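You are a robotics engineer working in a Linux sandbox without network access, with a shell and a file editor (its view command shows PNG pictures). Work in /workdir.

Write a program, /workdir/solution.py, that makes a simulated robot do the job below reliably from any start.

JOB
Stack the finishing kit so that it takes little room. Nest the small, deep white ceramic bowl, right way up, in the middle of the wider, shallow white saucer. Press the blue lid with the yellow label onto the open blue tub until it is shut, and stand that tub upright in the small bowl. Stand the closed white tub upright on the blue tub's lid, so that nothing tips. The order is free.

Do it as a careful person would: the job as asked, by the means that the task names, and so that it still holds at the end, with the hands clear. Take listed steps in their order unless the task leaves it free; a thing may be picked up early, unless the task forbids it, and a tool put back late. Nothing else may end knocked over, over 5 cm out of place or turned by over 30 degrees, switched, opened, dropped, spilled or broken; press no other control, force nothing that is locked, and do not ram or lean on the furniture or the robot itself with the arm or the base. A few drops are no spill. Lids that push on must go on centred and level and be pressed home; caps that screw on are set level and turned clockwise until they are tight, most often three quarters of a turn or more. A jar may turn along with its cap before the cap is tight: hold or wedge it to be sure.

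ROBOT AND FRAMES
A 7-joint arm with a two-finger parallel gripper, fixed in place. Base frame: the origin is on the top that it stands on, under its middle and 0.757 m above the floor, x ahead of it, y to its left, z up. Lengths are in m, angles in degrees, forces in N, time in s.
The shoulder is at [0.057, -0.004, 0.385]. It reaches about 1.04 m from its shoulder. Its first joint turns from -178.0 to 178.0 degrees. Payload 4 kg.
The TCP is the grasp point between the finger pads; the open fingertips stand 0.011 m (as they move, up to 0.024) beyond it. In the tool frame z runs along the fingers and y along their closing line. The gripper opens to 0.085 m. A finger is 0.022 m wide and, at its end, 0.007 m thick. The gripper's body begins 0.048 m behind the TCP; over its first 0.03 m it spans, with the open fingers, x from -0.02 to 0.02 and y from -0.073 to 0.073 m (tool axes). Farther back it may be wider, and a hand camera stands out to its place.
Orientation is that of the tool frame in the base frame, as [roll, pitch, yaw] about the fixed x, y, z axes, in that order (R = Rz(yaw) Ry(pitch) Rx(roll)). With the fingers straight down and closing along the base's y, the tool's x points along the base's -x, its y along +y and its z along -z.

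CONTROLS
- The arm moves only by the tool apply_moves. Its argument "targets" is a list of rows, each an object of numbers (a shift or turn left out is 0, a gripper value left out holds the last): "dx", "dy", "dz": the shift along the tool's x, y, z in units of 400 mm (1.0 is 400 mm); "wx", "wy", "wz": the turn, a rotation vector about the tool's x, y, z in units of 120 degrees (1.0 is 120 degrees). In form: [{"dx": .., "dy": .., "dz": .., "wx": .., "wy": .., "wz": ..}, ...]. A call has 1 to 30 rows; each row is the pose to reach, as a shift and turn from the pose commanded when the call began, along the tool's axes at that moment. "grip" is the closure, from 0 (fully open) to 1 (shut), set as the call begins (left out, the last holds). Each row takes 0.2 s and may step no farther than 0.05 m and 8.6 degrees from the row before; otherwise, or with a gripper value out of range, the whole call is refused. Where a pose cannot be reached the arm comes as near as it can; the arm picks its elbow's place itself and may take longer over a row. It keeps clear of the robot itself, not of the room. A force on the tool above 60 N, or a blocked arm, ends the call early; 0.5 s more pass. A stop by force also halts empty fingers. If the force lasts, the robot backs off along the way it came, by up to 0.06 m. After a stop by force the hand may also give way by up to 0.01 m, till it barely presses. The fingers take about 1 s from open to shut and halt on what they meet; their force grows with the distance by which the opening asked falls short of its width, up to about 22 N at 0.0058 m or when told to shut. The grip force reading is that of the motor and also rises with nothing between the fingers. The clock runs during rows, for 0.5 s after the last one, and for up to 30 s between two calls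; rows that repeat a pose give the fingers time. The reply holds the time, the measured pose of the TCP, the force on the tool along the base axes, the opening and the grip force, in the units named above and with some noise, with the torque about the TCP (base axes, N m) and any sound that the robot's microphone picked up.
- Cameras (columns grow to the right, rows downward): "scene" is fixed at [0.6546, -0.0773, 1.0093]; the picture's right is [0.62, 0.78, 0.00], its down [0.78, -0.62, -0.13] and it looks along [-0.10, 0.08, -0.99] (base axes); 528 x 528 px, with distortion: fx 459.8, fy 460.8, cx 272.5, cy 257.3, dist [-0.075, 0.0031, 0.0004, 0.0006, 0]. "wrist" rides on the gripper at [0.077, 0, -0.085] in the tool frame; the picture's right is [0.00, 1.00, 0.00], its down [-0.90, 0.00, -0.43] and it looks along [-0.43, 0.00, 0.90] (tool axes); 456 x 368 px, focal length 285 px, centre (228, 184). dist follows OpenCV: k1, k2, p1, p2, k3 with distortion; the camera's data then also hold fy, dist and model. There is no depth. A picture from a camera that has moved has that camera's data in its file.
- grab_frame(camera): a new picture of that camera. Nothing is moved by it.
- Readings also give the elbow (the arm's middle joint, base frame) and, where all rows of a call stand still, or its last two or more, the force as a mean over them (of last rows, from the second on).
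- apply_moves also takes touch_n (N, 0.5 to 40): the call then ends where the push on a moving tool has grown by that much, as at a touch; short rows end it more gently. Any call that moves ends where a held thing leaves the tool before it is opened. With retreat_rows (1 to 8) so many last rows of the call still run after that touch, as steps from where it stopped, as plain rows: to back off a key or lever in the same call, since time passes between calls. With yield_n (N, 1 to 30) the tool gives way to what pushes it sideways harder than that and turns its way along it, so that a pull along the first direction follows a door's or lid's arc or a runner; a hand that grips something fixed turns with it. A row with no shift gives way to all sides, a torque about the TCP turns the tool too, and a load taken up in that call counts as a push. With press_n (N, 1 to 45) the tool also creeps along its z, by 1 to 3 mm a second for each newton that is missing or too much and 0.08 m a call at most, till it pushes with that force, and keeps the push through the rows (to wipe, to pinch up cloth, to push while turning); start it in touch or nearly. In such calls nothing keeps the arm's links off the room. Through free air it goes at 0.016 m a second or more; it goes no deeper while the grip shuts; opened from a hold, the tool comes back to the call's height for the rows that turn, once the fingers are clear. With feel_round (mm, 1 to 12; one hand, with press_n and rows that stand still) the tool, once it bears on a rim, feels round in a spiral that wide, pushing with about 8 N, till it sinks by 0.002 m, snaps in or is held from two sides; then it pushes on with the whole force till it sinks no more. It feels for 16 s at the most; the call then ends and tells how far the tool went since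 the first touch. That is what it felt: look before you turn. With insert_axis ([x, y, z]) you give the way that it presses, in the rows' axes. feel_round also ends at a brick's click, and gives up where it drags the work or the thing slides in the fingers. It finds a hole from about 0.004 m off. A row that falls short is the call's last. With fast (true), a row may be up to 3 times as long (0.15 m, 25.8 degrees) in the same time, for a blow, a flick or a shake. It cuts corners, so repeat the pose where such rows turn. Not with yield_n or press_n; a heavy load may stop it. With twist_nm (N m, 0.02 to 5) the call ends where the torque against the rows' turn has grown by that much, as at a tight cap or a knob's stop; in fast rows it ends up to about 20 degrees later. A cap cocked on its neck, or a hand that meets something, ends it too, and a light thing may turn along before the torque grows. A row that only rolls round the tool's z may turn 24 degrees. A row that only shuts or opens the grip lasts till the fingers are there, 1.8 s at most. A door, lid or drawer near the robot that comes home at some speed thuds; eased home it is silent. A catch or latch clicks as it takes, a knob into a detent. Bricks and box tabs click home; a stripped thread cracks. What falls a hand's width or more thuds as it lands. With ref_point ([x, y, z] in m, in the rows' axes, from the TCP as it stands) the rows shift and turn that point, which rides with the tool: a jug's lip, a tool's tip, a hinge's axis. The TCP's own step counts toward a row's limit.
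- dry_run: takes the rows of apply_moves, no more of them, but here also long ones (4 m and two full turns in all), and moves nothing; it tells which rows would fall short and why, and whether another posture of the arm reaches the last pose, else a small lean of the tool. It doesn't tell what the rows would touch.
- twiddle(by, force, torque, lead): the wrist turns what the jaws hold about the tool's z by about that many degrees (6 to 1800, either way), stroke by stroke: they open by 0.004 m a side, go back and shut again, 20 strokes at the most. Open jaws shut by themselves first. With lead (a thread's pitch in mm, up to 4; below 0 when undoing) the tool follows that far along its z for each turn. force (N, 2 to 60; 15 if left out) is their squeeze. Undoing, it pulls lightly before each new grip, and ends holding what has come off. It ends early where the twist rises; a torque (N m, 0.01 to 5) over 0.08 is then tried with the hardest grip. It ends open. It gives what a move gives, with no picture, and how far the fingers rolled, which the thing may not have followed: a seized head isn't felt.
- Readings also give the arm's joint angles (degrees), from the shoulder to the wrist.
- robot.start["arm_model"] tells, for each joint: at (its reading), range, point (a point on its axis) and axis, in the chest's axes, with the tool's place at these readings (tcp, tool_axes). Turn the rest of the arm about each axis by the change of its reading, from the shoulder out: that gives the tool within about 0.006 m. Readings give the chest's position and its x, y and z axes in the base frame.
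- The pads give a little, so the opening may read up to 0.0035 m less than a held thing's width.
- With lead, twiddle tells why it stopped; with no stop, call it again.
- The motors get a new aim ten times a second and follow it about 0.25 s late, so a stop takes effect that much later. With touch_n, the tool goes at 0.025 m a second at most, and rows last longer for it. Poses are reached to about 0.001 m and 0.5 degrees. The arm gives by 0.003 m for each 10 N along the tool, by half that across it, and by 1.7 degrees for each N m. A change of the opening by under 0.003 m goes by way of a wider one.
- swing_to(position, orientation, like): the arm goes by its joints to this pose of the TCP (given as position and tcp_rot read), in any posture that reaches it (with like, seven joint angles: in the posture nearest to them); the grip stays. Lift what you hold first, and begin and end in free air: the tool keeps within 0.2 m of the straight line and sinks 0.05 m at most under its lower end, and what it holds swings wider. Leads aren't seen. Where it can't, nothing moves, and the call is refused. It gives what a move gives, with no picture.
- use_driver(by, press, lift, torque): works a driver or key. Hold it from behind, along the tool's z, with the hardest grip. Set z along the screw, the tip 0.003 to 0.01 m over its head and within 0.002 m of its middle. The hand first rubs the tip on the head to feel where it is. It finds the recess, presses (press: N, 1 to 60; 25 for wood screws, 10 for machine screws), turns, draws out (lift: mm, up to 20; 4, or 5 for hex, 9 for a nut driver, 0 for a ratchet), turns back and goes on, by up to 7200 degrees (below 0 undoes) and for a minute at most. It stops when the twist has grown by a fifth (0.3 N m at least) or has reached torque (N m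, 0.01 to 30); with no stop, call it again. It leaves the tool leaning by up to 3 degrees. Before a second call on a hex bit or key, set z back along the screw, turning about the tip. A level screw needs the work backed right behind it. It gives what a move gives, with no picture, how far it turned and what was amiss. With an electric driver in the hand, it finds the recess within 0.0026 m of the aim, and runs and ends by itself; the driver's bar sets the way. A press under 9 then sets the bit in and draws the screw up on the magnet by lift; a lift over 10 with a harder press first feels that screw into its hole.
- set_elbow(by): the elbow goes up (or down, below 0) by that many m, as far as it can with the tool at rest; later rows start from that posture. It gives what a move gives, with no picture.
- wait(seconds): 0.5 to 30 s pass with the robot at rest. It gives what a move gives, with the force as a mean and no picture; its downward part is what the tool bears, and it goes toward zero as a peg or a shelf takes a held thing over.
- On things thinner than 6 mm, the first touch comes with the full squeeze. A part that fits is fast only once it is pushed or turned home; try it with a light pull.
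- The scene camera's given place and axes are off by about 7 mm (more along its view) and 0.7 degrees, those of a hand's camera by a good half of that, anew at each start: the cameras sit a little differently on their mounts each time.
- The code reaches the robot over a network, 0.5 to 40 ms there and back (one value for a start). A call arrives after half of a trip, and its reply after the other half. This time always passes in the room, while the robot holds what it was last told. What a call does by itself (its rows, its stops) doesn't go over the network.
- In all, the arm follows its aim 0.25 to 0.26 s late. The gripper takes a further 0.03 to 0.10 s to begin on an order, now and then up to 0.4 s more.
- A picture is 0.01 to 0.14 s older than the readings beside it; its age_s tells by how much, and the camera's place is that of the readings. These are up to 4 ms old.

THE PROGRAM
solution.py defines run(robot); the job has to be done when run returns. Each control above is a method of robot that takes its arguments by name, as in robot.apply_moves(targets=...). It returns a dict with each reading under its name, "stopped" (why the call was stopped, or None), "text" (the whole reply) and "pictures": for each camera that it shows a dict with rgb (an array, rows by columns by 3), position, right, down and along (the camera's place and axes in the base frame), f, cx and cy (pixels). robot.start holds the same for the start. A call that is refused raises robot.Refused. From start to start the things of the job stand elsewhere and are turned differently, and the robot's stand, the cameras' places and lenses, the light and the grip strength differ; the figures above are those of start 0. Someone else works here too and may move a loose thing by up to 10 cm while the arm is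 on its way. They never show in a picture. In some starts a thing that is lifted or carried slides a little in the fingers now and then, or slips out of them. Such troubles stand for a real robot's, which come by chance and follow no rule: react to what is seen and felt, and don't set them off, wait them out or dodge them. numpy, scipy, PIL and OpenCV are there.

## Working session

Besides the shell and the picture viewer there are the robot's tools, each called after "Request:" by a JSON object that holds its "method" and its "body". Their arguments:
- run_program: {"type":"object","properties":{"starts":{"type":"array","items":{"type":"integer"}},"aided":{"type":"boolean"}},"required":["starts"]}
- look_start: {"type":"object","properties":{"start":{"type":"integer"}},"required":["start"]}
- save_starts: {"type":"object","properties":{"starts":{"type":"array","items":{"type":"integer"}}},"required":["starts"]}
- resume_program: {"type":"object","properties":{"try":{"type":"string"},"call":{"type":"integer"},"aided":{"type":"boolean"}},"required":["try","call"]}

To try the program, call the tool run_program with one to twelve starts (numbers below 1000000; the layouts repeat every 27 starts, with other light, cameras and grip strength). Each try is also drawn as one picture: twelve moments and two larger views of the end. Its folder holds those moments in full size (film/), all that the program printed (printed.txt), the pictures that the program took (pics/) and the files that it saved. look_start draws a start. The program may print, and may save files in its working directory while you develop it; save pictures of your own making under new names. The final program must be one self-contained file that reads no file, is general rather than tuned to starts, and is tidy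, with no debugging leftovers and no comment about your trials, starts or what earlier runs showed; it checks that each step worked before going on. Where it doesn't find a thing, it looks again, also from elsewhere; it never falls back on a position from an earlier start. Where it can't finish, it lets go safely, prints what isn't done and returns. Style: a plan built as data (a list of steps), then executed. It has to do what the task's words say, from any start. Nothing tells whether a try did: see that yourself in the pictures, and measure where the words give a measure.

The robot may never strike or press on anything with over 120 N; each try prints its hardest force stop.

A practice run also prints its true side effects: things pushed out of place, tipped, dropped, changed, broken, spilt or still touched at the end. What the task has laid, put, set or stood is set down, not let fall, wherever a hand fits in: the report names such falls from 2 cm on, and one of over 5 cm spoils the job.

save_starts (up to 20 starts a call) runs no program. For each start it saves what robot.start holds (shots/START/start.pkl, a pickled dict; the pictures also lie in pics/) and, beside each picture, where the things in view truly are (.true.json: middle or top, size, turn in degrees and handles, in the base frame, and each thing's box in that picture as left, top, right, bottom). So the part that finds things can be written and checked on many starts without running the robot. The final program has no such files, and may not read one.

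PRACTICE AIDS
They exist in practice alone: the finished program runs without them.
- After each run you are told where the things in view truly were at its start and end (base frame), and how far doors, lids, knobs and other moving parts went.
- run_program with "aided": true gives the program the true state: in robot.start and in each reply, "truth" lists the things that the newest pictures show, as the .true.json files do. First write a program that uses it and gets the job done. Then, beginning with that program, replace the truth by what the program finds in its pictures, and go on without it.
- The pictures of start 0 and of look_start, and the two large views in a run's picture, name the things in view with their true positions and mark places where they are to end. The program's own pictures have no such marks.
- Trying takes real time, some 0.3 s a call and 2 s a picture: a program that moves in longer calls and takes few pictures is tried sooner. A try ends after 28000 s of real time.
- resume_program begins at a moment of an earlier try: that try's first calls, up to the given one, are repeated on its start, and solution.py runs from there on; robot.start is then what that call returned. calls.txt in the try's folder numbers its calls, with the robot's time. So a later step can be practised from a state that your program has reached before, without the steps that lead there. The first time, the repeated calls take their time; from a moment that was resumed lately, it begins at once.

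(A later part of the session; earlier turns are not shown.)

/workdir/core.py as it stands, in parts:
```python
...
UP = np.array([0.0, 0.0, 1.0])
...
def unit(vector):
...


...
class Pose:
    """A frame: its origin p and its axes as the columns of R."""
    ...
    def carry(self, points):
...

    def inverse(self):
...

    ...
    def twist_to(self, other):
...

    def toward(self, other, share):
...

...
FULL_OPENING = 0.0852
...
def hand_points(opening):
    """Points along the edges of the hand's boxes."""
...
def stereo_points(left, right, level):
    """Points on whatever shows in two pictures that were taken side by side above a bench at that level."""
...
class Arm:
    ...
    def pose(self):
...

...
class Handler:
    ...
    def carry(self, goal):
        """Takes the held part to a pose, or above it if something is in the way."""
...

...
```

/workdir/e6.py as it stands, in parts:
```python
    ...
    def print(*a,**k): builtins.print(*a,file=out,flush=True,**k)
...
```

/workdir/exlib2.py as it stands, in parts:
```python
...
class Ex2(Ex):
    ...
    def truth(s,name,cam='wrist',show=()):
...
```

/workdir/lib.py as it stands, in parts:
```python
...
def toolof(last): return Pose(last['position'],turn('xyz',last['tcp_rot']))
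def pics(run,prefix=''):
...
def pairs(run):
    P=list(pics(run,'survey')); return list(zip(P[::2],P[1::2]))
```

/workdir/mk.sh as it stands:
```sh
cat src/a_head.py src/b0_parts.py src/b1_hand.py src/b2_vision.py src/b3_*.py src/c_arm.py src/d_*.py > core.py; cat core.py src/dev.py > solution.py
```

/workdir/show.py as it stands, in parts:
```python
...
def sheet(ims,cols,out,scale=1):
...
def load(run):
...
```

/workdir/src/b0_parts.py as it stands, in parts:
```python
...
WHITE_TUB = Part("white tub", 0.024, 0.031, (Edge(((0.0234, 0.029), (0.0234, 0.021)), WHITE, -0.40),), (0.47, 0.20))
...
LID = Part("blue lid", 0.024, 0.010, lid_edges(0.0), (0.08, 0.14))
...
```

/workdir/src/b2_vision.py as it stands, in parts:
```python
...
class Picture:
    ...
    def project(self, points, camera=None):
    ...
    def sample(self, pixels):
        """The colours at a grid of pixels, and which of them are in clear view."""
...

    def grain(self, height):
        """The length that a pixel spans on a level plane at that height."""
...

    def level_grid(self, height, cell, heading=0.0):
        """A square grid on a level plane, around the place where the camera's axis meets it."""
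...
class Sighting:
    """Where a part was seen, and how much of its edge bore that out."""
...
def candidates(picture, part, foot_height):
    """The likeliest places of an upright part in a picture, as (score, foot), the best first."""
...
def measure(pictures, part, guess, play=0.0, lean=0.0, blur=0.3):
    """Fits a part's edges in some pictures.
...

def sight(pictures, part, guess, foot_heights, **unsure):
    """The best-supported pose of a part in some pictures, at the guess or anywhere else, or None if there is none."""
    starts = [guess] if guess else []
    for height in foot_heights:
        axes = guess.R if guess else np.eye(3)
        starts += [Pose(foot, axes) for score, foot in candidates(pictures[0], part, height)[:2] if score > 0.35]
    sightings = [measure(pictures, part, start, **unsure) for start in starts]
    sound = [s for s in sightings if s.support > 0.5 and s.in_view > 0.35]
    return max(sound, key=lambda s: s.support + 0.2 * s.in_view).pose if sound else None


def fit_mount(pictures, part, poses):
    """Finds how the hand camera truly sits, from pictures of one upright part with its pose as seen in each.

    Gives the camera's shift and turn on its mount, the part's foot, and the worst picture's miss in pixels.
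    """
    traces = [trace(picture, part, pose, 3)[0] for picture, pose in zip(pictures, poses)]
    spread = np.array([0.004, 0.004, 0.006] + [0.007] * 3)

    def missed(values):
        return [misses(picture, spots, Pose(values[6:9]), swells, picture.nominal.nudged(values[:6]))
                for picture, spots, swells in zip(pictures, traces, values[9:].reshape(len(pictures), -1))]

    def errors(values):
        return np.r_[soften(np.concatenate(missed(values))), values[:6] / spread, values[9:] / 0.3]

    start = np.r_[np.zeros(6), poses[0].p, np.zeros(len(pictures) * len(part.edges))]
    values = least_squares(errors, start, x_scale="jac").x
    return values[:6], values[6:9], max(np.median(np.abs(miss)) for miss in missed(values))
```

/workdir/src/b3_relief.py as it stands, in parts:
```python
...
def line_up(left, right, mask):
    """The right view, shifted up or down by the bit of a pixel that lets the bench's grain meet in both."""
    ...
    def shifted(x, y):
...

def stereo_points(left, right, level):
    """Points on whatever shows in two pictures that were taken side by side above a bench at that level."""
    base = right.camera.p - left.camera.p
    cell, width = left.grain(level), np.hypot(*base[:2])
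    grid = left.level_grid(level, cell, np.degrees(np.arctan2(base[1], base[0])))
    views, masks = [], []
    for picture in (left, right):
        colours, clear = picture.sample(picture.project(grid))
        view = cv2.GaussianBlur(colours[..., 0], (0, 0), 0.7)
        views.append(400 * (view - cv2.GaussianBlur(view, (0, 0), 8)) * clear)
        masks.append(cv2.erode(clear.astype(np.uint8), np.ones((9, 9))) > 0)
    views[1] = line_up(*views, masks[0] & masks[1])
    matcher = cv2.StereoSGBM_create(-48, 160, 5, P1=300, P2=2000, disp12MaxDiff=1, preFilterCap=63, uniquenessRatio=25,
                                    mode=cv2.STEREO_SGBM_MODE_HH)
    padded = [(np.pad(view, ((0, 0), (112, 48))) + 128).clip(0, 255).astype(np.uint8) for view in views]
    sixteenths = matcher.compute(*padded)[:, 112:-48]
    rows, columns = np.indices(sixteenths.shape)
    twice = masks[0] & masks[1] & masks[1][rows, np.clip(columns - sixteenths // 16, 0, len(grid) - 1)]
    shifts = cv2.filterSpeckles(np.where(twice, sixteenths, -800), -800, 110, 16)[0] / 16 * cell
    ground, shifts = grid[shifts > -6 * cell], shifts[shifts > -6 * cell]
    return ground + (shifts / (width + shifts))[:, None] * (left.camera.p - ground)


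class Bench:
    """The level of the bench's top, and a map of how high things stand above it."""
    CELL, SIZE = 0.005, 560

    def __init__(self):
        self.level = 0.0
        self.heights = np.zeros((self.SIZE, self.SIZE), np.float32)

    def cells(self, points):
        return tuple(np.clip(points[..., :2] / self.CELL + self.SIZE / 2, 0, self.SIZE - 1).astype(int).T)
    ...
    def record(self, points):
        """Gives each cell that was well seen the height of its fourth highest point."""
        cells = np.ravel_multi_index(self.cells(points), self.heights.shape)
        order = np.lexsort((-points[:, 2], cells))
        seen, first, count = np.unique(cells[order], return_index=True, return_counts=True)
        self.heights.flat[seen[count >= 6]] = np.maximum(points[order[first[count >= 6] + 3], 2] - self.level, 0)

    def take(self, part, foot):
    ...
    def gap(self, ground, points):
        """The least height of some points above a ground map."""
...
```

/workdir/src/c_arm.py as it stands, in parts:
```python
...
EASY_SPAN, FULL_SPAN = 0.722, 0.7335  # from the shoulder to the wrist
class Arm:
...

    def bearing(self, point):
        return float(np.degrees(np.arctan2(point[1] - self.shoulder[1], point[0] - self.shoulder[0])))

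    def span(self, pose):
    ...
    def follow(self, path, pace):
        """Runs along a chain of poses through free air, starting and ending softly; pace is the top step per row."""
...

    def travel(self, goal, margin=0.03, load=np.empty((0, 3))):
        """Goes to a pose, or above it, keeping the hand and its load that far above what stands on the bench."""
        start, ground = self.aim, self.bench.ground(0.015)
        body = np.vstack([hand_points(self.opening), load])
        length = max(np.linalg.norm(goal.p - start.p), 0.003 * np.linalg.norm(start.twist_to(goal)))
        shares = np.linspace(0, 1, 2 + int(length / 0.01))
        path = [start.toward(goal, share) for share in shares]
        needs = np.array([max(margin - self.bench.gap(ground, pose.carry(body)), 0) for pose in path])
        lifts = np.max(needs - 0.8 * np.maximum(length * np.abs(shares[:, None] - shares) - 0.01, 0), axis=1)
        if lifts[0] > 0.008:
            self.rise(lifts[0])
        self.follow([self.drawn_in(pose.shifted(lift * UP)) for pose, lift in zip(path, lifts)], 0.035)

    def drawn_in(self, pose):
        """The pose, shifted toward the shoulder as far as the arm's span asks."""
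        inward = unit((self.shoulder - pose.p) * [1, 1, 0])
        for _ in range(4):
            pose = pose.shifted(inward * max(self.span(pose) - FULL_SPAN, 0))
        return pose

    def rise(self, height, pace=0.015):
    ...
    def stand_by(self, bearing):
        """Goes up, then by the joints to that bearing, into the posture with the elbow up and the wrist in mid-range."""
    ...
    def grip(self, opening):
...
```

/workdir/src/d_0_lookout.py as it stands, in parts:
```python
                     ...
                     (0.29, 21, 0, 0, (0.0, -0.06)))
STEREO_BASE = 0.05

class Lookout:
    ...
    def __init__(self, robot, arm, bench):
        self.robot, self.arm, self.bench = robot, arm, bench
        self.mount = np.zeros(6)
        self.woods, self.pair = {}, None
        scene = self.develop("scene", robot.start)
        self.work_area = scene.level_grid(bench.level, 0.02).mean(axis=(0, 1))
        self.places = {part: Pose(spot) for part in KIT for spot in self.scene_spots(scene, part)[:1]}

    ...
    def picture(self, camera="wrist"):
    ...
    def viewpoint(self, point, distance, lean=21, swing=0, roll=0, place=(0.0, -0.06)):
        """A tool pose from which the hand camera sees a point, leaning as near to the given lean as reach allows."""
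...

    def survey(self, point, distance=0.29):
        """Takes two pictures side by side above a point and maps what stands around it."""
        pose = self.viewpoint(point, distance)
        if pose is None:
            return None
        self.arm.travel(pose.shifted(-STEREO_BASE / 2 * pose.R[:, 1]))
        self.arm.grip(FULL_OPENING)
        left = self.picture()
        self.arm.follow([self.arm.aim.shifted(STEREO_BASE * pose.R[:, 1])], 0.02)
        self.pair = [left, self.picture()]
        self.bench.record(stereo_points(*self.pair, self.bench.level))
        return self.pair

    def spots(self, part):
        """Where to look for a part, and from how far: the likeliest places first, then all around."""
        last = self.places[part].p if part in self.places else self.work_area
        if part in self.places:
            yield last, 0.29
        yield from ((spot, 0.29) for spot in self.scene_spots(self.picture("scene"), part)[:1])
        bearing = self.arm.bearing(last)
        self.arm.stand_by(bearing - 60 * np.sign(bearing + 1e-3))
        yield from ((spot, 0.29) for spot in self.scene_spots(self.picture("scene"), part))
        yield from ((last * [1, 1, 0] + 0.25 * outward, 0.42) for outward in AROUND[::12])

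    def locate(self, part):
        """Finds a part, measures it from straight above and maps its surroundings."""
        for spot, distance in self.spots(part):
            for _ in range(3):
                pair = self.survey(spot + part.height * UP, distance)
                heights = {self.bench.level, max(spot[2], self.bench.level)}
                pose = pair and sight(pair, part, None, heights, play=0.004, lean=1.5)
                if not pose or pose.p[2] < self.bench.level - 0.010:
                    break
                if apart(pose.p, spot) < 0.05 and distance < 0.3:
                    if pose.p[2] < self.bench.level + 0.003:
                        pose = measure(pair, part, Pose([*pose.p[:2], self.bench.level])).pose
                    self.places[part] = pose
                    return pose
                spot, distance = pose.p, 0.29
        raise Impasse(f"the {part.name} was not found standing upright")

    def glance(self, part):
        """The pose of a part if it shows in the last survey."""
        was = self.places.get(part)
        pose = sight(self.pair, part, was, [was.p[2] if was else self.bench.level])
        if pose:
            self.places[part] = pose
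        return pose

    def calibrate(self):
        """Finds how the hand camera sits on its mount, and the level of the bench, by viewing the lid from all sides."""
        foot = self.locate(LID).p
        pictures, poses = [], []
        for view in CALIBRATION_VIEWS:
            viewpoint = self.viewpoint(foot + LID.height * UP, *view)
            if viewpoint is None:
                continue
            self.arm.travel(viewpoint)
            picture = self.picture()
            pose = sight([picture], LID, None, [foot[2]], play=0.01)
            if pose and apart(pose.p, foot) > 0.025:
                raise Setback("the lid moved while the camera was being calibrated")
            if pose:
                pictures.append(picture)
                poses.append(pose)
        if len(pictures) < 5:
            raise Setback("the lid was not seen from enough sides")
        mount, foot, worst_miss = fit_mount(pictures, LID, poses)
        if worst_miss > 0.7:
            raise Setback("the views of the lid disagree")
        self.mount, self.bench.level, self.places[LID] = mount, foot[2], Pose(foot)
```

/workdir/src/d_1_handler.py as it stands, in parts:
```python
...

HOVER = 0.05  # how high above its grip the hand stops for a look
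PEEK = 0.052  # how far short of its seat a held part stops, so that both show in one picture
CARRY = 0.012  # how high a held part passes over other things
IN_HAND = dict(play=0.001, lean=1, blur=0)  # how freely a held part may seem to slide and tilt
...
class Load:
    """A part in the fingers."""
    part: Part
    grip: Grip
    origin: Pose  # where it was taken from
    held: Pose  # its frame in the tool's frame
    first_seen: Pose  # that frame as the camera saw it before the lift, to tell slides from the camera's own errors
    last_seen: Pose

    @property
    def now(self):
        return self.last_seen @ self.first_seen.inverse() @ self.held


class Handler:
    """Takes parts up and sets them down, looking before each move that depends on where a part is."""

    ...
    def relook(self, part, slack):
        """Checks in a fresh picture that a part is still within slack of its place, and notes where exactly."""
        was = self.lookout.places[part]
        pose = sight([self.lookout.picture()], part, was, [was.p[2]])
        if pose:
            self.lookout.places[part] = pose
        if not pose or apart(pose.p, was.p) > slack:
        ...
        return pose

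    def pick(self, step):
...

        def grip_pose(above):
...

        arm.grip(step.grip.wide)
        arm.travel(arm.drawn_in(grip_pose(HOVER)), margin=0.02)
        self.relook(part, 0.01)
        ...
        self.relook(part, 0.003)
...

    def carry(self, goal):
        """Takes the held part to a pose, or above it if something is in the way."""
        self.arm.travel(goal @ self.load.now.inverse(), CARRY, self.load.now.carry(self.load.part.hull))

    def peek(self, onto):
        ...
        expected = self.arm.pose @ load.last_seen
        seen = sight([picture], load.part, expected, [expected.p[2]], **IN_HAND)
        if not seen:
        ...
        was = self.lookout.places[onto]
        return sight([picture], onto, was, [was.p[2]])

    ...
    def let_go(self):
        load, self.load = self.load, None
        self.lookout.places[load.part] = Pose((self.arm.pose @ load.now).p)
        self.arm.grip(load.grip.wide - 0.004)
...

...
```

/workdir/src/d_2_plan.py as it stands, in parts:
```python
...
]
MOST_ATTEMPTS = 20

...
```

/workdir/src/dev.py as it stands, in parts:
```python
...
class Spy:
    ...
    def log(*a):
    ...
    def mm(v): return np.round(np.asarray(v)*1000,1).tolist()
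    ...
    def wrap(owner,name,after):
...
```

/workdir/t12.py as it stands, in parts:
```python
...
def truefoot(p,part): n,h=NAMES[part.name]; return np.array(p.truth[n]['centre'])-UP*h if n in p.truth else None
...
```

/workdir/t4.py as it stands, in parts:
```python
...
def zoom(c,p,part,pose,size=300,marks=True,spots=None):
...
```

View /workdir/runs/011_start18/film.png

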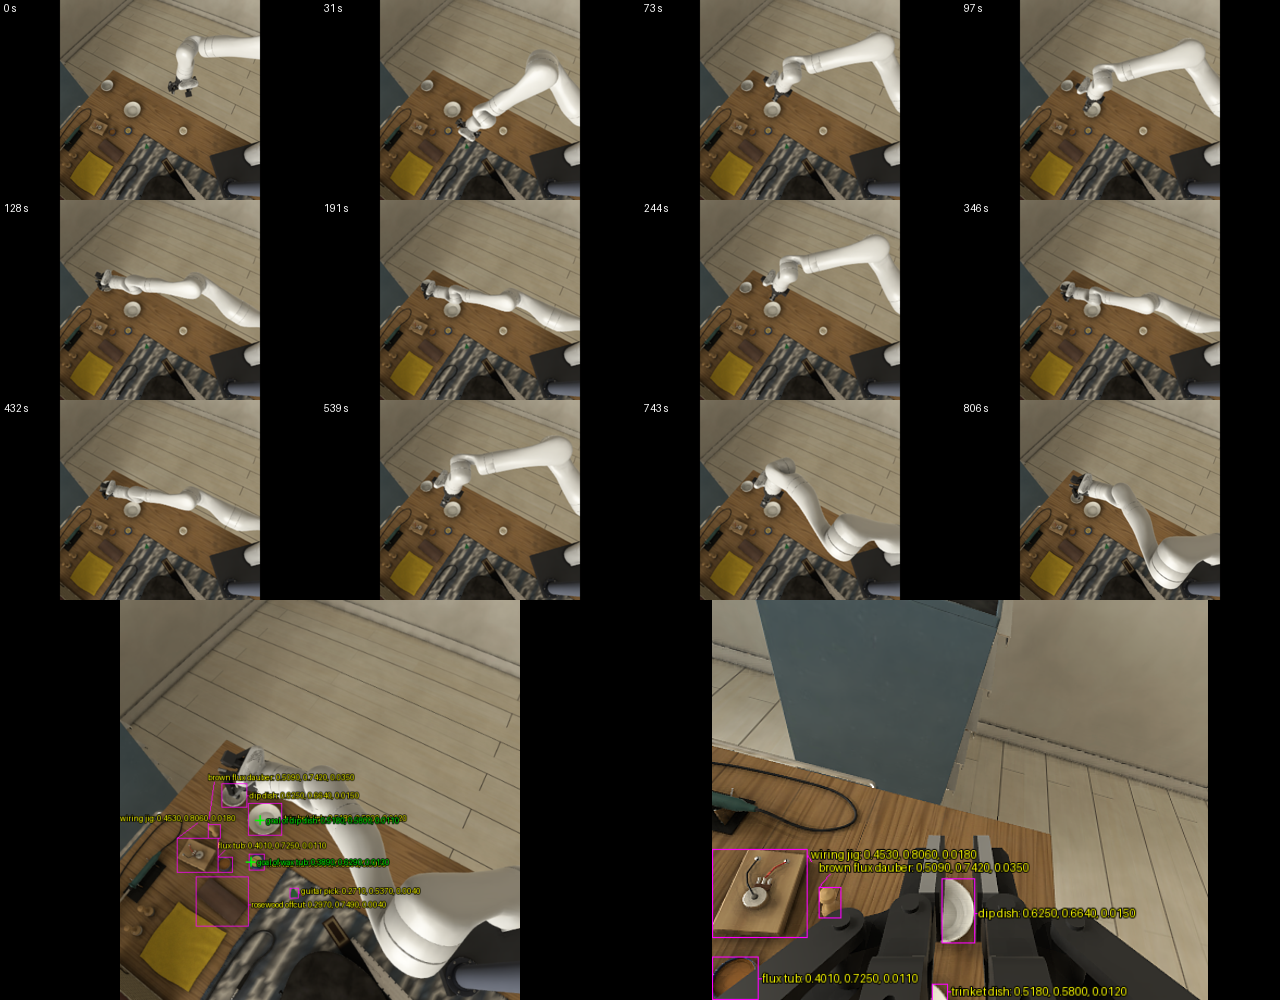

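```bash
cd /workdir; cat > t11.py <<'EOF'
from lib import *
ims=[]
for run in sys.argv[1:]:
  for a,b in pairs(run):
    X=stereo_points(a,b,a.level); z=a.level
    if (X[:,2]>.09).sum()<5 or len(ims)>=9: continue
    print(run,a.name,(X[:,2]>.09).sum(),X[X[:,2]>.09].mean(0).round(2))
    px=np.round(a.project(X)).astype(int); H=np.zeros((368,456,3),np.uint8)
    col=cv2.applyColorMap(np.clip((X[:,2]-z+.01)/.1*255,0,255).astype(np.uint8)[:,None],cv2.COLORMAP_TURBO)[:,0,::-1]; col[X[:,2]>.09]=255
    H[px[:,1].clip(0,367),px[:,0].clip(0,455)]=col
    ims+=[a.rgb,b.rgb,H]
    if len(ims)>=9: break
sheet(ims,3,'v/a.png',.8)
EOF
python3 t11.py 011_start18; grep -v "relook\|locate\|glance\|calibrate\|DONE" runs/011_start2/out.txt | cut -c1-150;  grep -n -B3 "held thing left" runs/011_start2/trace.txt | grep -v "#" | cut -c1-130 | head -24
```

```text
011_start18 36 survey small bowl 528 [0.79 0.63 0.15]
011_start18 40 survey saucer 120 [0.54 0.53 0.23]
011_start18 59 survey small bowl 424 [0.8  0.63 0.15]
   # 20 MOUNT [5.5, -1.3, 5.8] [-0.14  0.1   0.06] foot [629.9, 371.1, -2.6] err [-0.1, 1.1, 0.4] tt 0 miss 0.18
   # 28 GRIP small bowl lean 36 swing 0 [[0.0, 41.93], [0.0, 15.26]]
   # 40 PRINT Trying again: a move ended early (stopped in row 9: the held thing left the tool; the commanded pose is now the measured one).
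   # 55 GRIP small bowl lean 30 swing 10 [[0.1, 51.11], [0.0, 15.28]]
   # 68 peek small bowl [729.1, 184.6, 38.6] tilt 0.8 err [-1.0, 1.4, 0.6] tt 2 [(0.8, 0.61), (1.0, 0.61), (0.95, 0.58), (0.95, 0.58), (0.31, 0.89)]
   # 68 peek saucer [781.0, 197.6, -2.6] tilt 0.0 err [0.0, 1.6, 0.4] tt 0 [(1.0, 0.62), (1.0, 0.62)]
   # 68 held [-1.1, -2.0, 0.2] turned [ 0.9 -1.9 -0. ] err [-0.7, 1.3, -0.3] tt 2
   # 70 LOWER True (np.float64(0.036589764416550014), 2) off seat [0.1, 0.4, 0.3] snap False
   # 85 GRIP blue lid lean 0 swing 40 [[0.43, 73.06], [0.0, 38.33]]
   # 98 peek blue lid [572.0, 406.3, 29.5] tilt 0.9 err [-0.9, 0.4, -1.5] tt 0 [(0.91, 0.9), (0.98, 0.9), (0.97, 0.92), (0.97, 0.92)]
   # 98 peek open blue tub [615.3, 439.5, -2.6] tilt 0.0 err [0.3, 1.5, -0.1] tt 0 [(0.94, 1.0), (0.94, 1.0)]
   # 98 held [-0.4, -0.8, 0.8] turned [ 0.5  0.6 -0. ] err [0.0, 0.9, -0.2] tt 0
   # 100 LOWER True (np.float64(0.02075517982618363), 2) off seat [-0.2, -0.3, -0.1] snap False
   # 101 LOWER True (0.027, 18, 0.001) off seat [0.6, 0.8, -1.7] snap True
   # 116 GRIP shut blue tub lean 6 swing 0 [[0.0, 38.35], [0.0, 15.27]]
   # 127 PRINT Trying again: a move ended early (stopped in row 5: the held thing left the tool; the commanded pose is now the measured one).
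   # 138 GRIP shut blue tub lean 6 swing 0 [[0.0, 38.97], [0.0, 15.27]]
   # 151 peek shut blue tub [731.8, 184.2, 52.6] tilt 0.3 err [-0.3, 1.3, -0.4] tt 0 [(0.91, 0.9), (0.89, 0.9), (0.71, 0.9), (0.71, 0.9)]
   # 151 peek small bowl [783.0, 197.8, 5.4] tilt 0.0 err [-0.0, 0.8, 0.4] tt 0 [(1.0, 0.88), (1.0, 0.88)]
   # 151 held [-0.8, 0.1, -0.2] turned [-0.1 -0.3  0. ] err [0.3, 1.3, 0.4] tt 0
   # 153 LOWER True (np.float64(0.044681403946328316), 2) off seat [0.9, 0.7, -0.0] snap True
   # 168 GRIP white tub lean 21 swing -70 [[1.06, -63.75], [0.0, 15.32]]
   # 181 peek white tub NONE [(0.94, 0.75), (0.94, 0.75), (0.49, 0.74), (0.47, 0.82), (0.33, 1.0)]
   # 181 PRINT Trying again: the white tub has shifted in the fingers.
   # 194 GRIP white tub lean 27 swing 40 [[7.02, 46.28], [0.0, 15.32]]
   # 207 peek white tub [733.2, 184.8, 60.7] tilt 0.2 err [0.1, 0.7, -0.3] tt 0 [(0.95, 0.76), (0.95, 0.76), (0.95, 0.78), (0.95, 0.78), (0.33, 1.0)]
   # 207 peek shut blue tub [784.2, 198.3, 13.4] tilt 0.0 err [0.2, 1.3, 0.4] tt 0 [(0.99, 1.0), (0.99, 1.0)]
   # 207 held [-0.4, -0.3, 0.5] turned [ 0.  -0.1 -0. ] err [0.2, 0.7, 0.2] tt 0
   # 209 LOWER True (np.float64(0.026731551246573195), 2) off seat [0.4, 0.4, -0.5] snap True
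   # 216 move errors mean [-0.0, 0.1, -0.1, 0.2] std [0.5, 0.4, 0.4, 0.1] cpu 71 clock 420.6
53-37 pic wrist pick small bowl
54-38 apply t86.8 [0.6931, 0.6266, 0.052] F [0.1, -0.3, -1.0] w 0.0037  q [45, 89, -29, 21, 60, 42, -27] 
55-39 apply t88.2 [0.6936, 0.627, 0.0602] F [-0.2, 0.5, -1.1] w 0.0037  q [45, 88, -29, 22, 60, 42, -26] 
56:40 apply t90.4 [0.6988, 0.5221, 0.0772] F [0.6, -0.4, -0.6] w 0.0  q [38, 74, -19, 53, 68, 32, -51] ['stopped in row 9: the hel
--
179-124 apply t245.0 [0.6146, 0.4395, 0.0359] F [-0.3, 0.1, -0.5] w 0.0479 {'grip': 1.0} q [27, 78, -36, 45, 41, 59, -17] 
180-125 pic wrist pick shut blue tub
181-126 apply t247.3 [0.614, 0.4391, 0.0479] F [1.0, 1.2, 0.0] w 0.0479  q [26, 77, -36, 46, 41, 59, -17] 
182:127 apply t249.3 [0.6144, 0.4389, 0.0658] F [-0.6, -0.1, 0.0] w 0.0  q [26, 75, -36, 46, 40, 61, -17] ['stopped in row 5: the 
```

View /workdir/v/a.png

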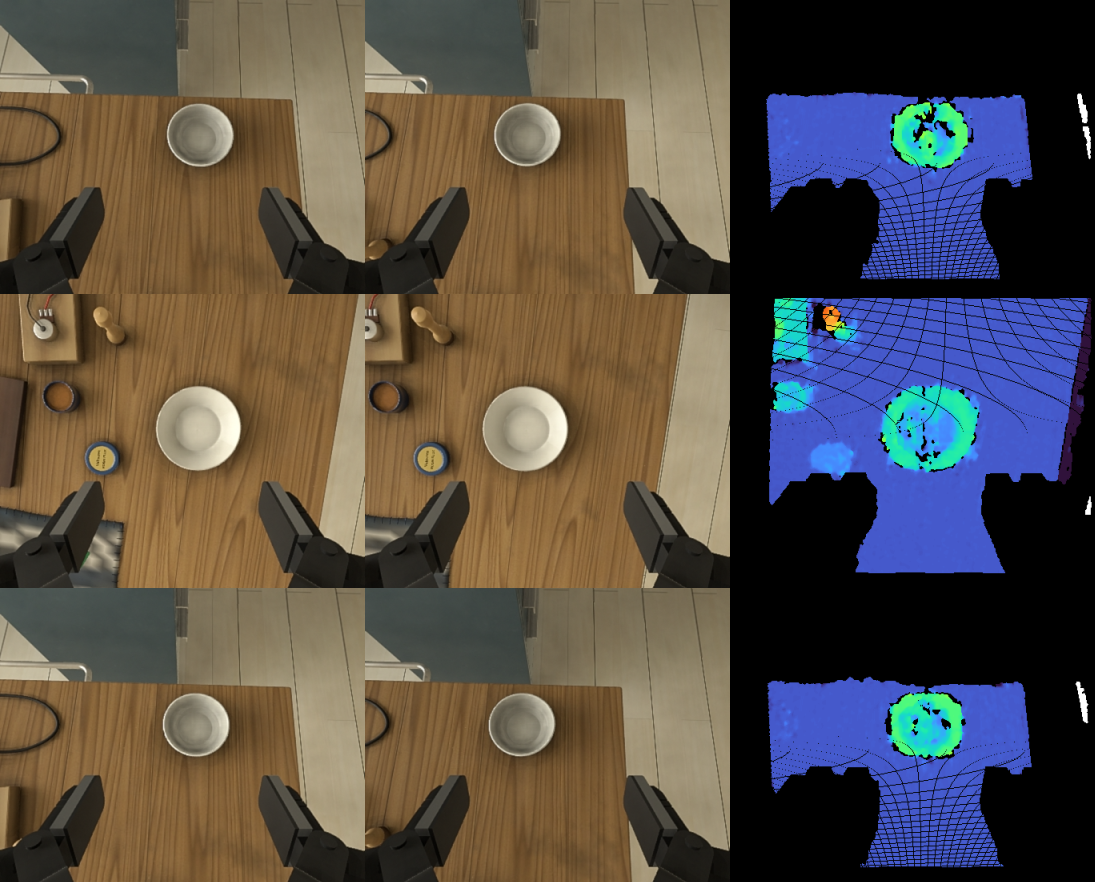

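```bash
cd /workdir; cat > t14.py <<'EOF'
from t12 import *
ims=[]
for f in ('map168','map194'):
    h=np.load(f'runs/011_start2/{f}.npz')['h'][400:470,270:350]; c=cv2.applyColorMap(np.clip(h/.1*255,0,255).astype(np.uint8),cv2.COLORMAP_TURBO)[...,::-1].copy(); c[h>.1]=255
    ims.append(cv2.resize(c,None,fx=5,fy=5,interpolation=cv2.INTER_NEAREST))
for p in pics('011_start2'):
    if p.n in (181,187,188,189,190) : ims.append(p.rgb); print(p.name)
sheet(ims[:4],4,'v/a.png',.85)
EOF
python3 t14.py; sed -n '/^181 /,/^194 /p' runs/011_start2/trace.txt | cut -c1-140
```

```text
181 peek shut blue tub
188 survey white tub
190 survey white tub
181 pic wrist peek shut blue tub
   # 181 peek white tub NONE [(0.94, 0.75), (0.94, 0.75), (0.49, 0.74), (0.47, 0.82), (0.33, 1.0)]
   # 181 PRINT Trying again: the white tub has shifted in the fingers.
182 apply t358.4 [0.7994, 0.0857, 0.0724] F [0.4, 0.4, -0.2] w 0.048  q [14, 80, -4, 28, 27, 69, -87] 
183 apply t361.9 [0.7989, 0.0853, 0.0433] F [0.2, 1.1, 0.1] w 0.048 {'touch_n': 2} q [14, 82, -3, 27, 27, 67, -88] ['stopped in row 15: the 
184 apply t363.6 [0.7988, 0.0854, 0.0435] F [-0.1, -0.4, -0.3] w 0.0539 {'grip': 0.37} q [14, 82, -4, 26, 26, 68, -88] 
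185 apply t366.8 [0.7992, 0.0854, 0.1034] F [0.0, 0.4, -0.3] w 0.0539  q [14, 77, -4, 27, 26, 71, -86] 
186 apply t370.7 [0.7631, 0.1016, 0.2203] F [0.7, 0.0, -0.2] w 0.0539  q [-4, 53, -29, 67, 34, 45, -23] 
187 apply t372.7 [0.7631, 0.1016, 0.2202] F [0.3, -0.3, -0.6] w 0.0854 {'grip': 0.0} q [-4, 53, -29, 67, 34, 45, -23] 
188 pic wrist survey white tub
189 apply t374.7 [0.7691, 0.0525, 0.2204] F [-0.2, -0.5, 0.2] w 0.0854  q [-10, 53, -30, 66, 33, 45, -18] 
190 pic wrist survey white tub
   # 190 locate white tub [800.8, 81.6, -2.3] tilt 0.1 err [-0.3, 0.5, 0.7] tt 0 [(1.0, 1.0), (0.22, 1.0), (1.0, 1.0), (0.22, 1.0)]
   # 190 DONE? stand the white tub on the blue tub False
191 apply t379.6 [0.7422, 0.2132, 0.2211] F [0.4, 0.0, -0.5] w 0.0854  q [4, 54, -30, 65, 35, 47, -23] 
192 pic wrist survey shut blue tub
193 apply t381.6 [0.755, 0.1649, 0.2213] F [-0.6, -0.2, 0.1] w 0.0854  q [-1, 54, -31, 65, 34, 46, -18] 
194 pic wrist survey shut blue tub
```

View /workdir/v/a.png

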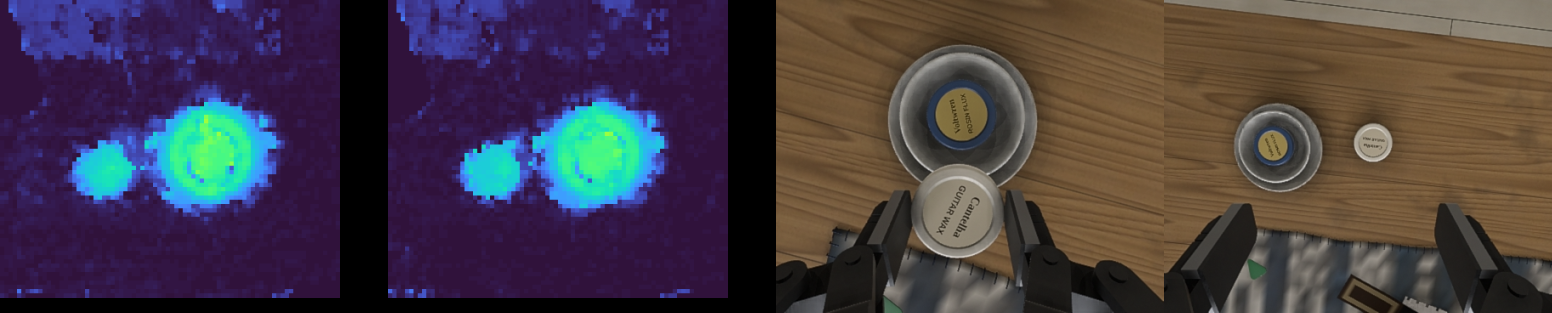

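```bash
cd /workdir; cat > t15.py <<'EOF'
from t12 import *
from t4 import zoom
ims=[]
for p in pics('011_start2',('peek shut','pick white')):
    T=truefoot(p,WHITE_TUB); print(p.name,T,p.truth['wax tub lid']['tilt'],((toolof(p.last).inverse().carry(T))*1000).round(1))
    s=measure([p],WHITE_TUB,Pose(T),play=.001,lean=1,blur=0); print('  ',s.support,s.in_view,((s.pose.p-T)*1000).round(1),s.pose.tilt)
    ims.append(zoom({'rgb':p.rgb},p,WHITE_TUB,s.pose,380))
sheet(ims,4,'v/a.png')
EOF
python3 t15.py
```

```text
177 pick white tub [ 0.801  0.081 -0.003] 0 [-9.1  0.2 36.8]
   0.9629629629629629 0.75 [ 0.3  0.6 -0.3] 0.3512205723124089
181 peek shut blue tub [0.734 0.184 0.053] 2 [-12.1   0.1  44.1]
   0.8166666666666667 0.8333333333333334 [ 0.3  1.2 -0.6] 0.10862570011436336
203 pick white tub [ 0.801  0.081 -0.003] 0 [-13.1   0.3  35.5]
   0.9629629629629629 0.75 [-0.3  1.2 -0.1] 0.13097706005647294
207 peek shut blue tub [0.733 0.184 0.061] 0 [-13.1  -0.3  35.9]
   0.9464285714285714 0.7777777777777778 [ 0.1  0.8 -0.3] 0.1168811355802208
```

View /workdir/v/a.png

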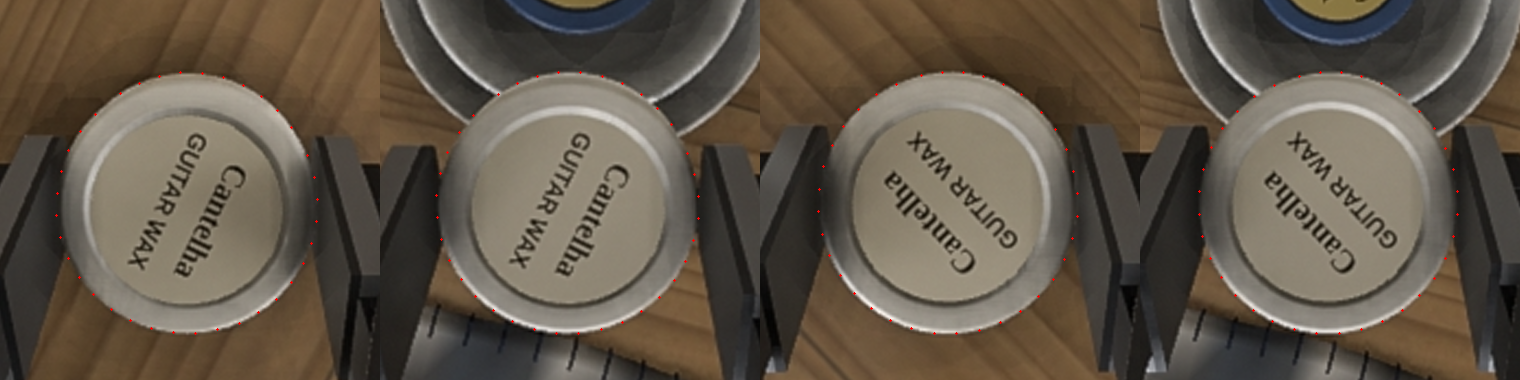

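```bash
cd /workdir; python3 - <<'EOF'
s=open('src/b3_relief.py').read()
a=s.index('def stereo_points'); b=s.index('class Bench')
s=s[:a]+'''def texture(picture, grid):
    """The fine pattern that a picture shows at a grid of points, and where that is in clear view."""
    colours, clear = picture.sample(picture.project(grid))
    view = cv2.GaussianBlur(colours[..., 0], (0, 0), 0.7)
    return 600 * (view - cv2.GaussianBlur(view, (0, 0), 2.5)) * clear, cv2.erode(clear.astype(np.uint8), np.ones((9, 9))) > 0


def stereo_points(left, between, right, level):
    """Points on whatever shows in three pictures taken side by side: two to match, and one to bear the match out."""
    base = right.camera.p - left.camera.p
    cell, width = left.grain(level), np.hypot(*base[:2])
    grid = left.level_grid(level, cell, np.degrees(np.arctan2(base[1], base[0])))
    (view, clear), (other, other_clear) = texture(left, grid), texture(right, grid)
    padded = [(np.pad(v, ((0, 0), (112, 48))) + 128).clip(0, 255).astype(np.uint8)
              for v in (view, line_up(view, other, clear & other_clear))]
    matcher = cv2.StereoSGBM_create(-48, 160, 5, P1=300, P2=2000, disp12MaxDiff=1, preFilterCap=63, uniquenessRatio=20,
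                                    mode=cv2.STEREO_SGBM_MODE_HH)
    sixteenths = matcher.compute(*padded)[:, 112:-48]
    shifts = np.maximum(sixteenths / 16, -6) * cell
    points = grid + (shifts / (width + shifts))[..., None] * (left.camera.p - grid)
    third = texture(between, points)[0]
    likeness = cv2.blur(2 * view * third, (7, 7)) / (cv2.blur(view ** 2 + third ** 2, (7, 7)) + 1)
    rows, columns = np.indices(view.shape)
    good = clear & other_clear & other_clear[rows, np.clip(columns - sixteenths // 16, 0, len(grid) - 1)]
    good &= (likeness > 0.4) | (points[..., 2] < level + 0.01)
    return points[cv2.filterSpeckles(np.where(good, sixteenths, -800), -800, 70, 16)[0] > -96]


'''+s[b:]
s=s.replace('''        self.heights = np.zeros((self.SIZE, self.SIZE), np.float32)
''','''        self.heights = np.zeros((self.SIZE, self.SIZE), np.float32)
        self.seen = np.zeros_like(self.heights)
''')
s=s.replace('''        seen, first, count = np.unique(cells[order], return_index=True, return_counts=True)
        self.heights.flat[seen[count >= 6]] = np.maximum(points[order[first[count >= 6] + 3], 2] - self.level, 0)
''','''        cells, first, count = np.unique(cells[order], return_index=True, return_counts=True)
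        self.heights.flat[cells[count >= 6]] = np.maximum(points[order[first[count >= 6] + 3], 2] - self.level, 0)
        self.seen.flat[cells[count >= 6]] = 1

    def unknown(self, points):
        """How much of the surroundings of some points has not been seen to be bench."""
        return 1 - float(np.mean(cv2.blur(self.seen, (15, 15))[self.cells(points)]))
''')
open('src/b3_relief.py','w').write(s)

s=open('src/b2_vision.py').read()
a=s.index('def sight('); b=s.index('def fit_mount')
s=s[:a]+'''def sight(pictures, part, guesses, foot_heights, **unsure):
    """The pose of a part in some pictures, near one of the guesses or anywhere at those heights, or None."""
    anywhere = (Pose(foot, guesses[0].R if guesses else np.eye(3)) for height in foot_heights
                for score, foot in candidates(pictures[0], part, height)[:2] if score > 0.35)
    best = Sighting(None, 0.5, 1.0)
    for start in itertools.chain(guesses, anywhere):
        sighting = measure(pictures, part, start, **unsure)
        if sighting.in_view > 0.33 and sighting.support > best.support:
            best = sighting
        if best.support > 0.85:
            break
    return best.pose


'''+s[b:]
open('src/b2_vision.py','w').write(s)

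s=open('src/c_arm.py').read()
a=s.index('    def travel('); b=s.index('    def drawn_in')
s=s[:a]+'''    def route(self, goal, bend, ground, body, least_lift=0.0):
        """A way to a pose, bent sideways by that much, that keeps some points of the tool frame above a ground map."""
        start = self.aim
        length = max(np.linalg.norm(goal.p - start.p), 0.003 * np.linalg.norm(start.twist_to(goal)))
        shares = np.linspace(0, 1, 2 + int(length / 0.01))
        aside = bend * np.cross(UP, goal.p - start.p)
        line = [self.drawn_in(start.toward(goal, share).shifted(aside * np.sin(np.pi * share))) for share in shares]
        needs = np.array([max(-self.bench.gap(ground, pose.carry(body)), least_lift) for pose in line])
        needs[[0, -1]] = np.maximum(needs[[0, -1]], 0)
        lifts = np.max(needs - 0.8 * np.maximum(length * np.abs(shares[:, None] - shares) - 0.01, 0), axis=1)
        return [self.drawn_in(pose.shifted(lift * UP)) for pose, lift in zip(line, lifts)]

    def _take(self, route, pace):
        if route[0].p[2] > self.aim.p[2] + 0.008:
            self.rise(route[0].p[2] - self.aim.p[2])
        self.follow(route, pace)

    def travel(self, goal, margin=0.03):
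        """Takes the empty hand to a pose, or above it, keeping that far above what stands on the bench."""
        self._take(self.route(goal, 0, self.bench.ground(0.015) + margin, hand_points(self.opening)), 0.04)

    def carry(self, goal, margin, load):
        """The same with a load, given as points of the tool frame: it stays low and goes around tall things."""
        ground, body = self.bench.ground(0.015) + margin, np.vstack([hand_points(self.opening), load])

        def cost(bend):
            feet = np.array([pose.carry(load.mean(axis=0)) for pose in routes[bend]])
            return feet[:, 2].mean() + 0.03 * self.bench.unknown(feet) + 0.01 * abs(bend)

        routes = {bend: self.route(goal, bend, ground, body, -1) for bend in (0, -0.15, 0.15, -0.3, 0.3, -0.45, 0.45)}
        self._take(routes[min((bend for bend in routes if bend == 0 or all(map(self.reaches, routes[bend]))), key=cost)], 0.025)

'''+s[b:]
s=s.replace('''    def bearing(self''','''    @property
    def twisted(self):
        """Whether the elbow has wandered off to the side or the wrist has flipped."""
        angles = self.state["joint angles"]
        return abs(angles[2]) > 50 or angles[5] < 0

    def bearing(self''')
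s=s.replace("max(self.span(pose) - FULL_SPAN, 0))","max(self.span(pose) - FULL_SPAN + 1e-4, 0))")
open('src/c_arm.py','w').write(s)

s=open('src/d_0_lookout.py').read()
a=s.index('    def survey('); b=s.index('    def spots')
s=s[:a]+'''    def survey(self, point, distance):
        """Takes pictures side by side above a point and maps what stands around it; tells whether it got there."""
        pose = self.viewpoint(point, distance)
        if pose is None:
            return False
        stops = [pose.shifted(offset * pose.R[:, 1]) for offset in SURVEY_OFFSETS]
        self.arm.travel(stops[0])
        if self.arm.twisted:
            self.arm.stand_by(self.arm.bearing(point))
            self.arm.travel(stops[0])
        self.arm.grip(FULL_OPENING)
        lift = (self.arm.aim.p[2] - pose.p[2]) * UP
        self.views = [self.picture()]
        for stop in stops[1:]:
            self.arm.follow([stop.shifted(lift)], 0.02)
            self.views.append(self.picture())
        self.bench.record(stereo_points(*self.views, self.bench.level))
        return True

'''+s[b:]
s=s.replace("STEREO_BASE = 0.05","SURVEY_OFFSETS = (-0.025, -0.007, 0.025)").replace("self.woods, self.pair = {}, None","self.woods, self.views = {}, []")
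s=s.replace('''                pair = self.survey(spot + part.height * UP, distance)
                heights = {self.bench.level, max(spot[2], self.bench.level)}
                pose = pair and sight(pair, part, None, heights, play=0.004, lean=1.5)
''','''                if not self.survey(spot + part.height * UP, distance):
                    break
                pose = sight(self.views, part, [], (spot[2], self.bench.level), play=0.004, lean=1.5)
''').replace("measure(pair, part","measure(self.views, part")
s=s.replace('''        was = self.places.get(part)
        pose = sight(self.pair, part, was, [was.p[2] if was else self.bench.level])
''','''        pose = sight(self.views, part, [], [self.places[part].p[2] if part in self.places else self.bench.level])
''').replace("sight([picture], LID, None,","sight([picture], LID, [],")
open('src/d_0_lookout.py','w').write(s)

s=open('src/d_1_handler.py').read()
s=s.replace("part, was, [was.p[2]])","part, [was], [was.p[2]])").replace("onto, was, [was.p[2]])","onto, [was], [was.p[2]])")
s=s.replace("        seen = sight([picture], load.part, expected, [expected.p[2]], **IN_HAND)","        guesses = [expected.shifted(-slide * UP) for slide in (0, 0.004, 0.008, 0.012)]\n        seen = sight([picture], load.part, guesses, [expected.p[2]], **IN_HAND)")
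s=s.replace("arm.travel(arm.drawn_in(grip_pose(HOVER)), margin=0.02)","arm.travel(grip_pose(0.02).shifted(HOVER * (0.3 * UP - grip_pose(0).R[:, 2])), margin=0.02)")
s=s.replace("HOVER = 0.05  # how high above its grip the hand stops for a look","HOVER = 0.035  # how far back along the fingers the hand stops for a first close look")
s=s.replace("        self.arm.travel(goal @ self.load.now.inverse(), CARRY, self.load.now.carry(self.load.part.hull))","        load = self.load\n        self.arm.carry(goal @ load.now.inverse(), max(CARRY, load.grip.depth), load.now.carry(load.part.hull))")
open('src/d_1_handler.py','w').write(s)
s=open('src/d_2_plan.py').read()
s=s.replace("MOST_ATTEMPTS = 20","MOST_ATTEMPTS = 26")
open('src/d_2_plan.py','w').write(s)
s=open('src/dev.py').read()
s=s.replace("    errs=[]\n","    errs=[]\n    wrap(Arm,'_take',lambda r,arm,route,pace: pace<.03 and log('CARRY z',mm([p.p[2] for p in route[::3]]),'bend',mm(np.cross(unit(route[-1].p-route[0].p+1e-9),route[len(route)//2].p-route[0].p)[2])))\n")
open('src/dev.py','w').write(s)
s=open('lib.py').read()
s=s.replace("return list(zip(P[::2],P[1::2]))","return list(zip(P[::3],P[1::3],P[2::3]))")
open('lib.py','w').write(s)
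EOF
sh mk.sh; python3 -c "import core"
cat > rep.sh <<'EOF'
for r in "$@"; do echo "== $r"; grep -E "MOUNT|GRIP|PRINT|LOWER|Trace|Error|move errors|CARRY|held" runs/$r/out.txt | sed 's/np.float64//g; s/   # //; s/(\(0\.[0-9][0-9][0-9]\)[0-9]*)/\1/; s/\.[0-9],/,/g' | cut -c1-${W:-130}; done
EOF
```

```text
(no output)
```

Request:
{"method": "run_program", "body": {"starts": [18,7], "aided": true}}

```text
start 18: the program ran to its end; ended at 355 s after 201 calls; force stops 0; side effects: none; picture: runs/012_start18/film.png
truly, at the start (base frame, m): dip dish middle [0.738, 0.722, 0.015], turned 2.0 degrees; trinket dish middle [0.518, 0.58, 0.012], turned -137.0 degrees; flux tub middle [0.401, 0.725, 0.011], turned 10.0 degrees; flux tub lid middle [0.389, 0.629, 0.005], turned 45.0 degrees; wax tub lid middle [0.304, 0.304, 0.026], turned 45.0 degrees; guitar pick middle [0.271, 0.537, 0.004], turned 85.0 degrees
truly, at the end (base frame, m): dip dish middle [0.517, 0.581, 0.023], turned 19.0 degrees; trinket dish middle [0.518, 0.58, 0.012], turned -137.0 degrees; wax tub middle [0.519, 0.583, 0.055], turned 51.0 degrees; flux tub lid middle [0.518, 0.581, 0.036], turned 35.0 degrees; wax tub lid middle [0.519, 0.583, 0.067], turned 51.0 degrees; brown flux dauber middle [0.509, 0.742, 0.035], turned 45.0 degrees; guitar pick middle [0.271, 0.537, 0.004], turned 85.0 degrees; wiring jig middle [0.453, 0.806, 0.018], turned 53.0 degrees; rosewood offcut middle [0.297, 0.749, 0.004], turned 41.0 degrees
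Trying again: a move ended early (stopped in row 12: the held thing left the tool; the commanded pose is now the measured one).

start 7: the program ran to its end; ended at 373 s after 225 calls; force stops 0; side effects: none; picture: runs/012_start7/film.png
truly, at the start (base frame, m): dip dish middle [0.732, 0.553, 0.012], turned 87.0 degrees; trinket dish middle [0.897, 0.26, 0.009], turned 114.0 degrees; flux tub middle [0.451, 0.521, 0.008], turned 69.0 degrees; wax tub middle [0.8, 0.08, 0.011], turned 90.0 degrees; flux tub lid middle [0.63, 0.37, 0.002], turned 90.0 degrees; input jack plug middle [0.148, 0.348, 0.196], turned 90.0 degrees; amplifier gain knob middle [0.146, 0.4, 0.196], turned to 135.0 degrees (shut 0.0, open 270.0); amplifier volume knob middle [0.146, 0.462, 0.196], turned to 135.0 degrees (shut 0.0, open 270.0); amplifier power switch middle [0.151, 0.525, 0.2], turned to -18.0 degrees (shut -18.0, open 18.0); practice amplifier middle [0.12, 0.44, 0.093], turned 90.0 degrees; microfibre cloth middle [0.322, 0.407, 0.0]; white wax dauber middle [0.28, 0.545, 0.032], turned 90.0 degrees; grey oil dauber middle [0.34, 0.55, 0.032], turned 90.0 degrees; soldering heat knob middle [0.216, 0.647, 0.08], turned to 0.0 degrees (shut 0.0, open 270.0); guitar lead middle [0.129, 0.201, 0.041]; guitar jack plug middle [0.326, 0.205, 0.007], turned 90.0 degrees
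truly, at the end (base frame, m): dip dish middle [0.896, 0.259, 0.02], turned 57.0 degrees; trinket dish middle [0.897, 0.26, 0.009], turned 114.0 degrees; wax tub middle [0.899, 0.258, 0.052], turned 111.0 degrees; flux tub lid middle [0.898, 0.259, 0.033], turned 59.0 degrees; wax tub lid middle [0.899, 0.258, 0.064], turned 111.0 degrees; guitar pick middle [0.612, 0.222, 0.001], turned 130.0 degrees; brown flux dauber middle [0.635, 0.535, 0.032], turned 90.0 degrees
truly, parts that move: amplifier gain knob turns from 0 (shut) to 270 (open) degrees: 135 at the start, 135 to 135 on the way, 135 at the end; amplifier volume knob turns from 0 (shut) to 270 (open) degrees: 135 at the start, 135 to 135 on the way, 135 at the end; amplifier power switch turns from -18 (shut) to 18 (open) degrees: -18 at the start, -18 to -18 on the way, -18 at the end; soldering heat knob turns from 0 (shut) to 270 (open) degrees: 0 at the start, 0 to 0 on the way, 0 at the end; tailpiece slides from -3 (shut) to 3 (open) mm: 0 at the start, 0 to 0 on the way, 0 at the end; guitar volume knob turns from 0 (shut) to 300 (open) degrees: 300 at the start, 300 to 300 on the way, 300 at the end
Trying again: the small bowl is no longer where it was.
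Trying again: a move ended early (stopped in row 14: the held thing left the tool; the commanded pose is now the measured one).
```

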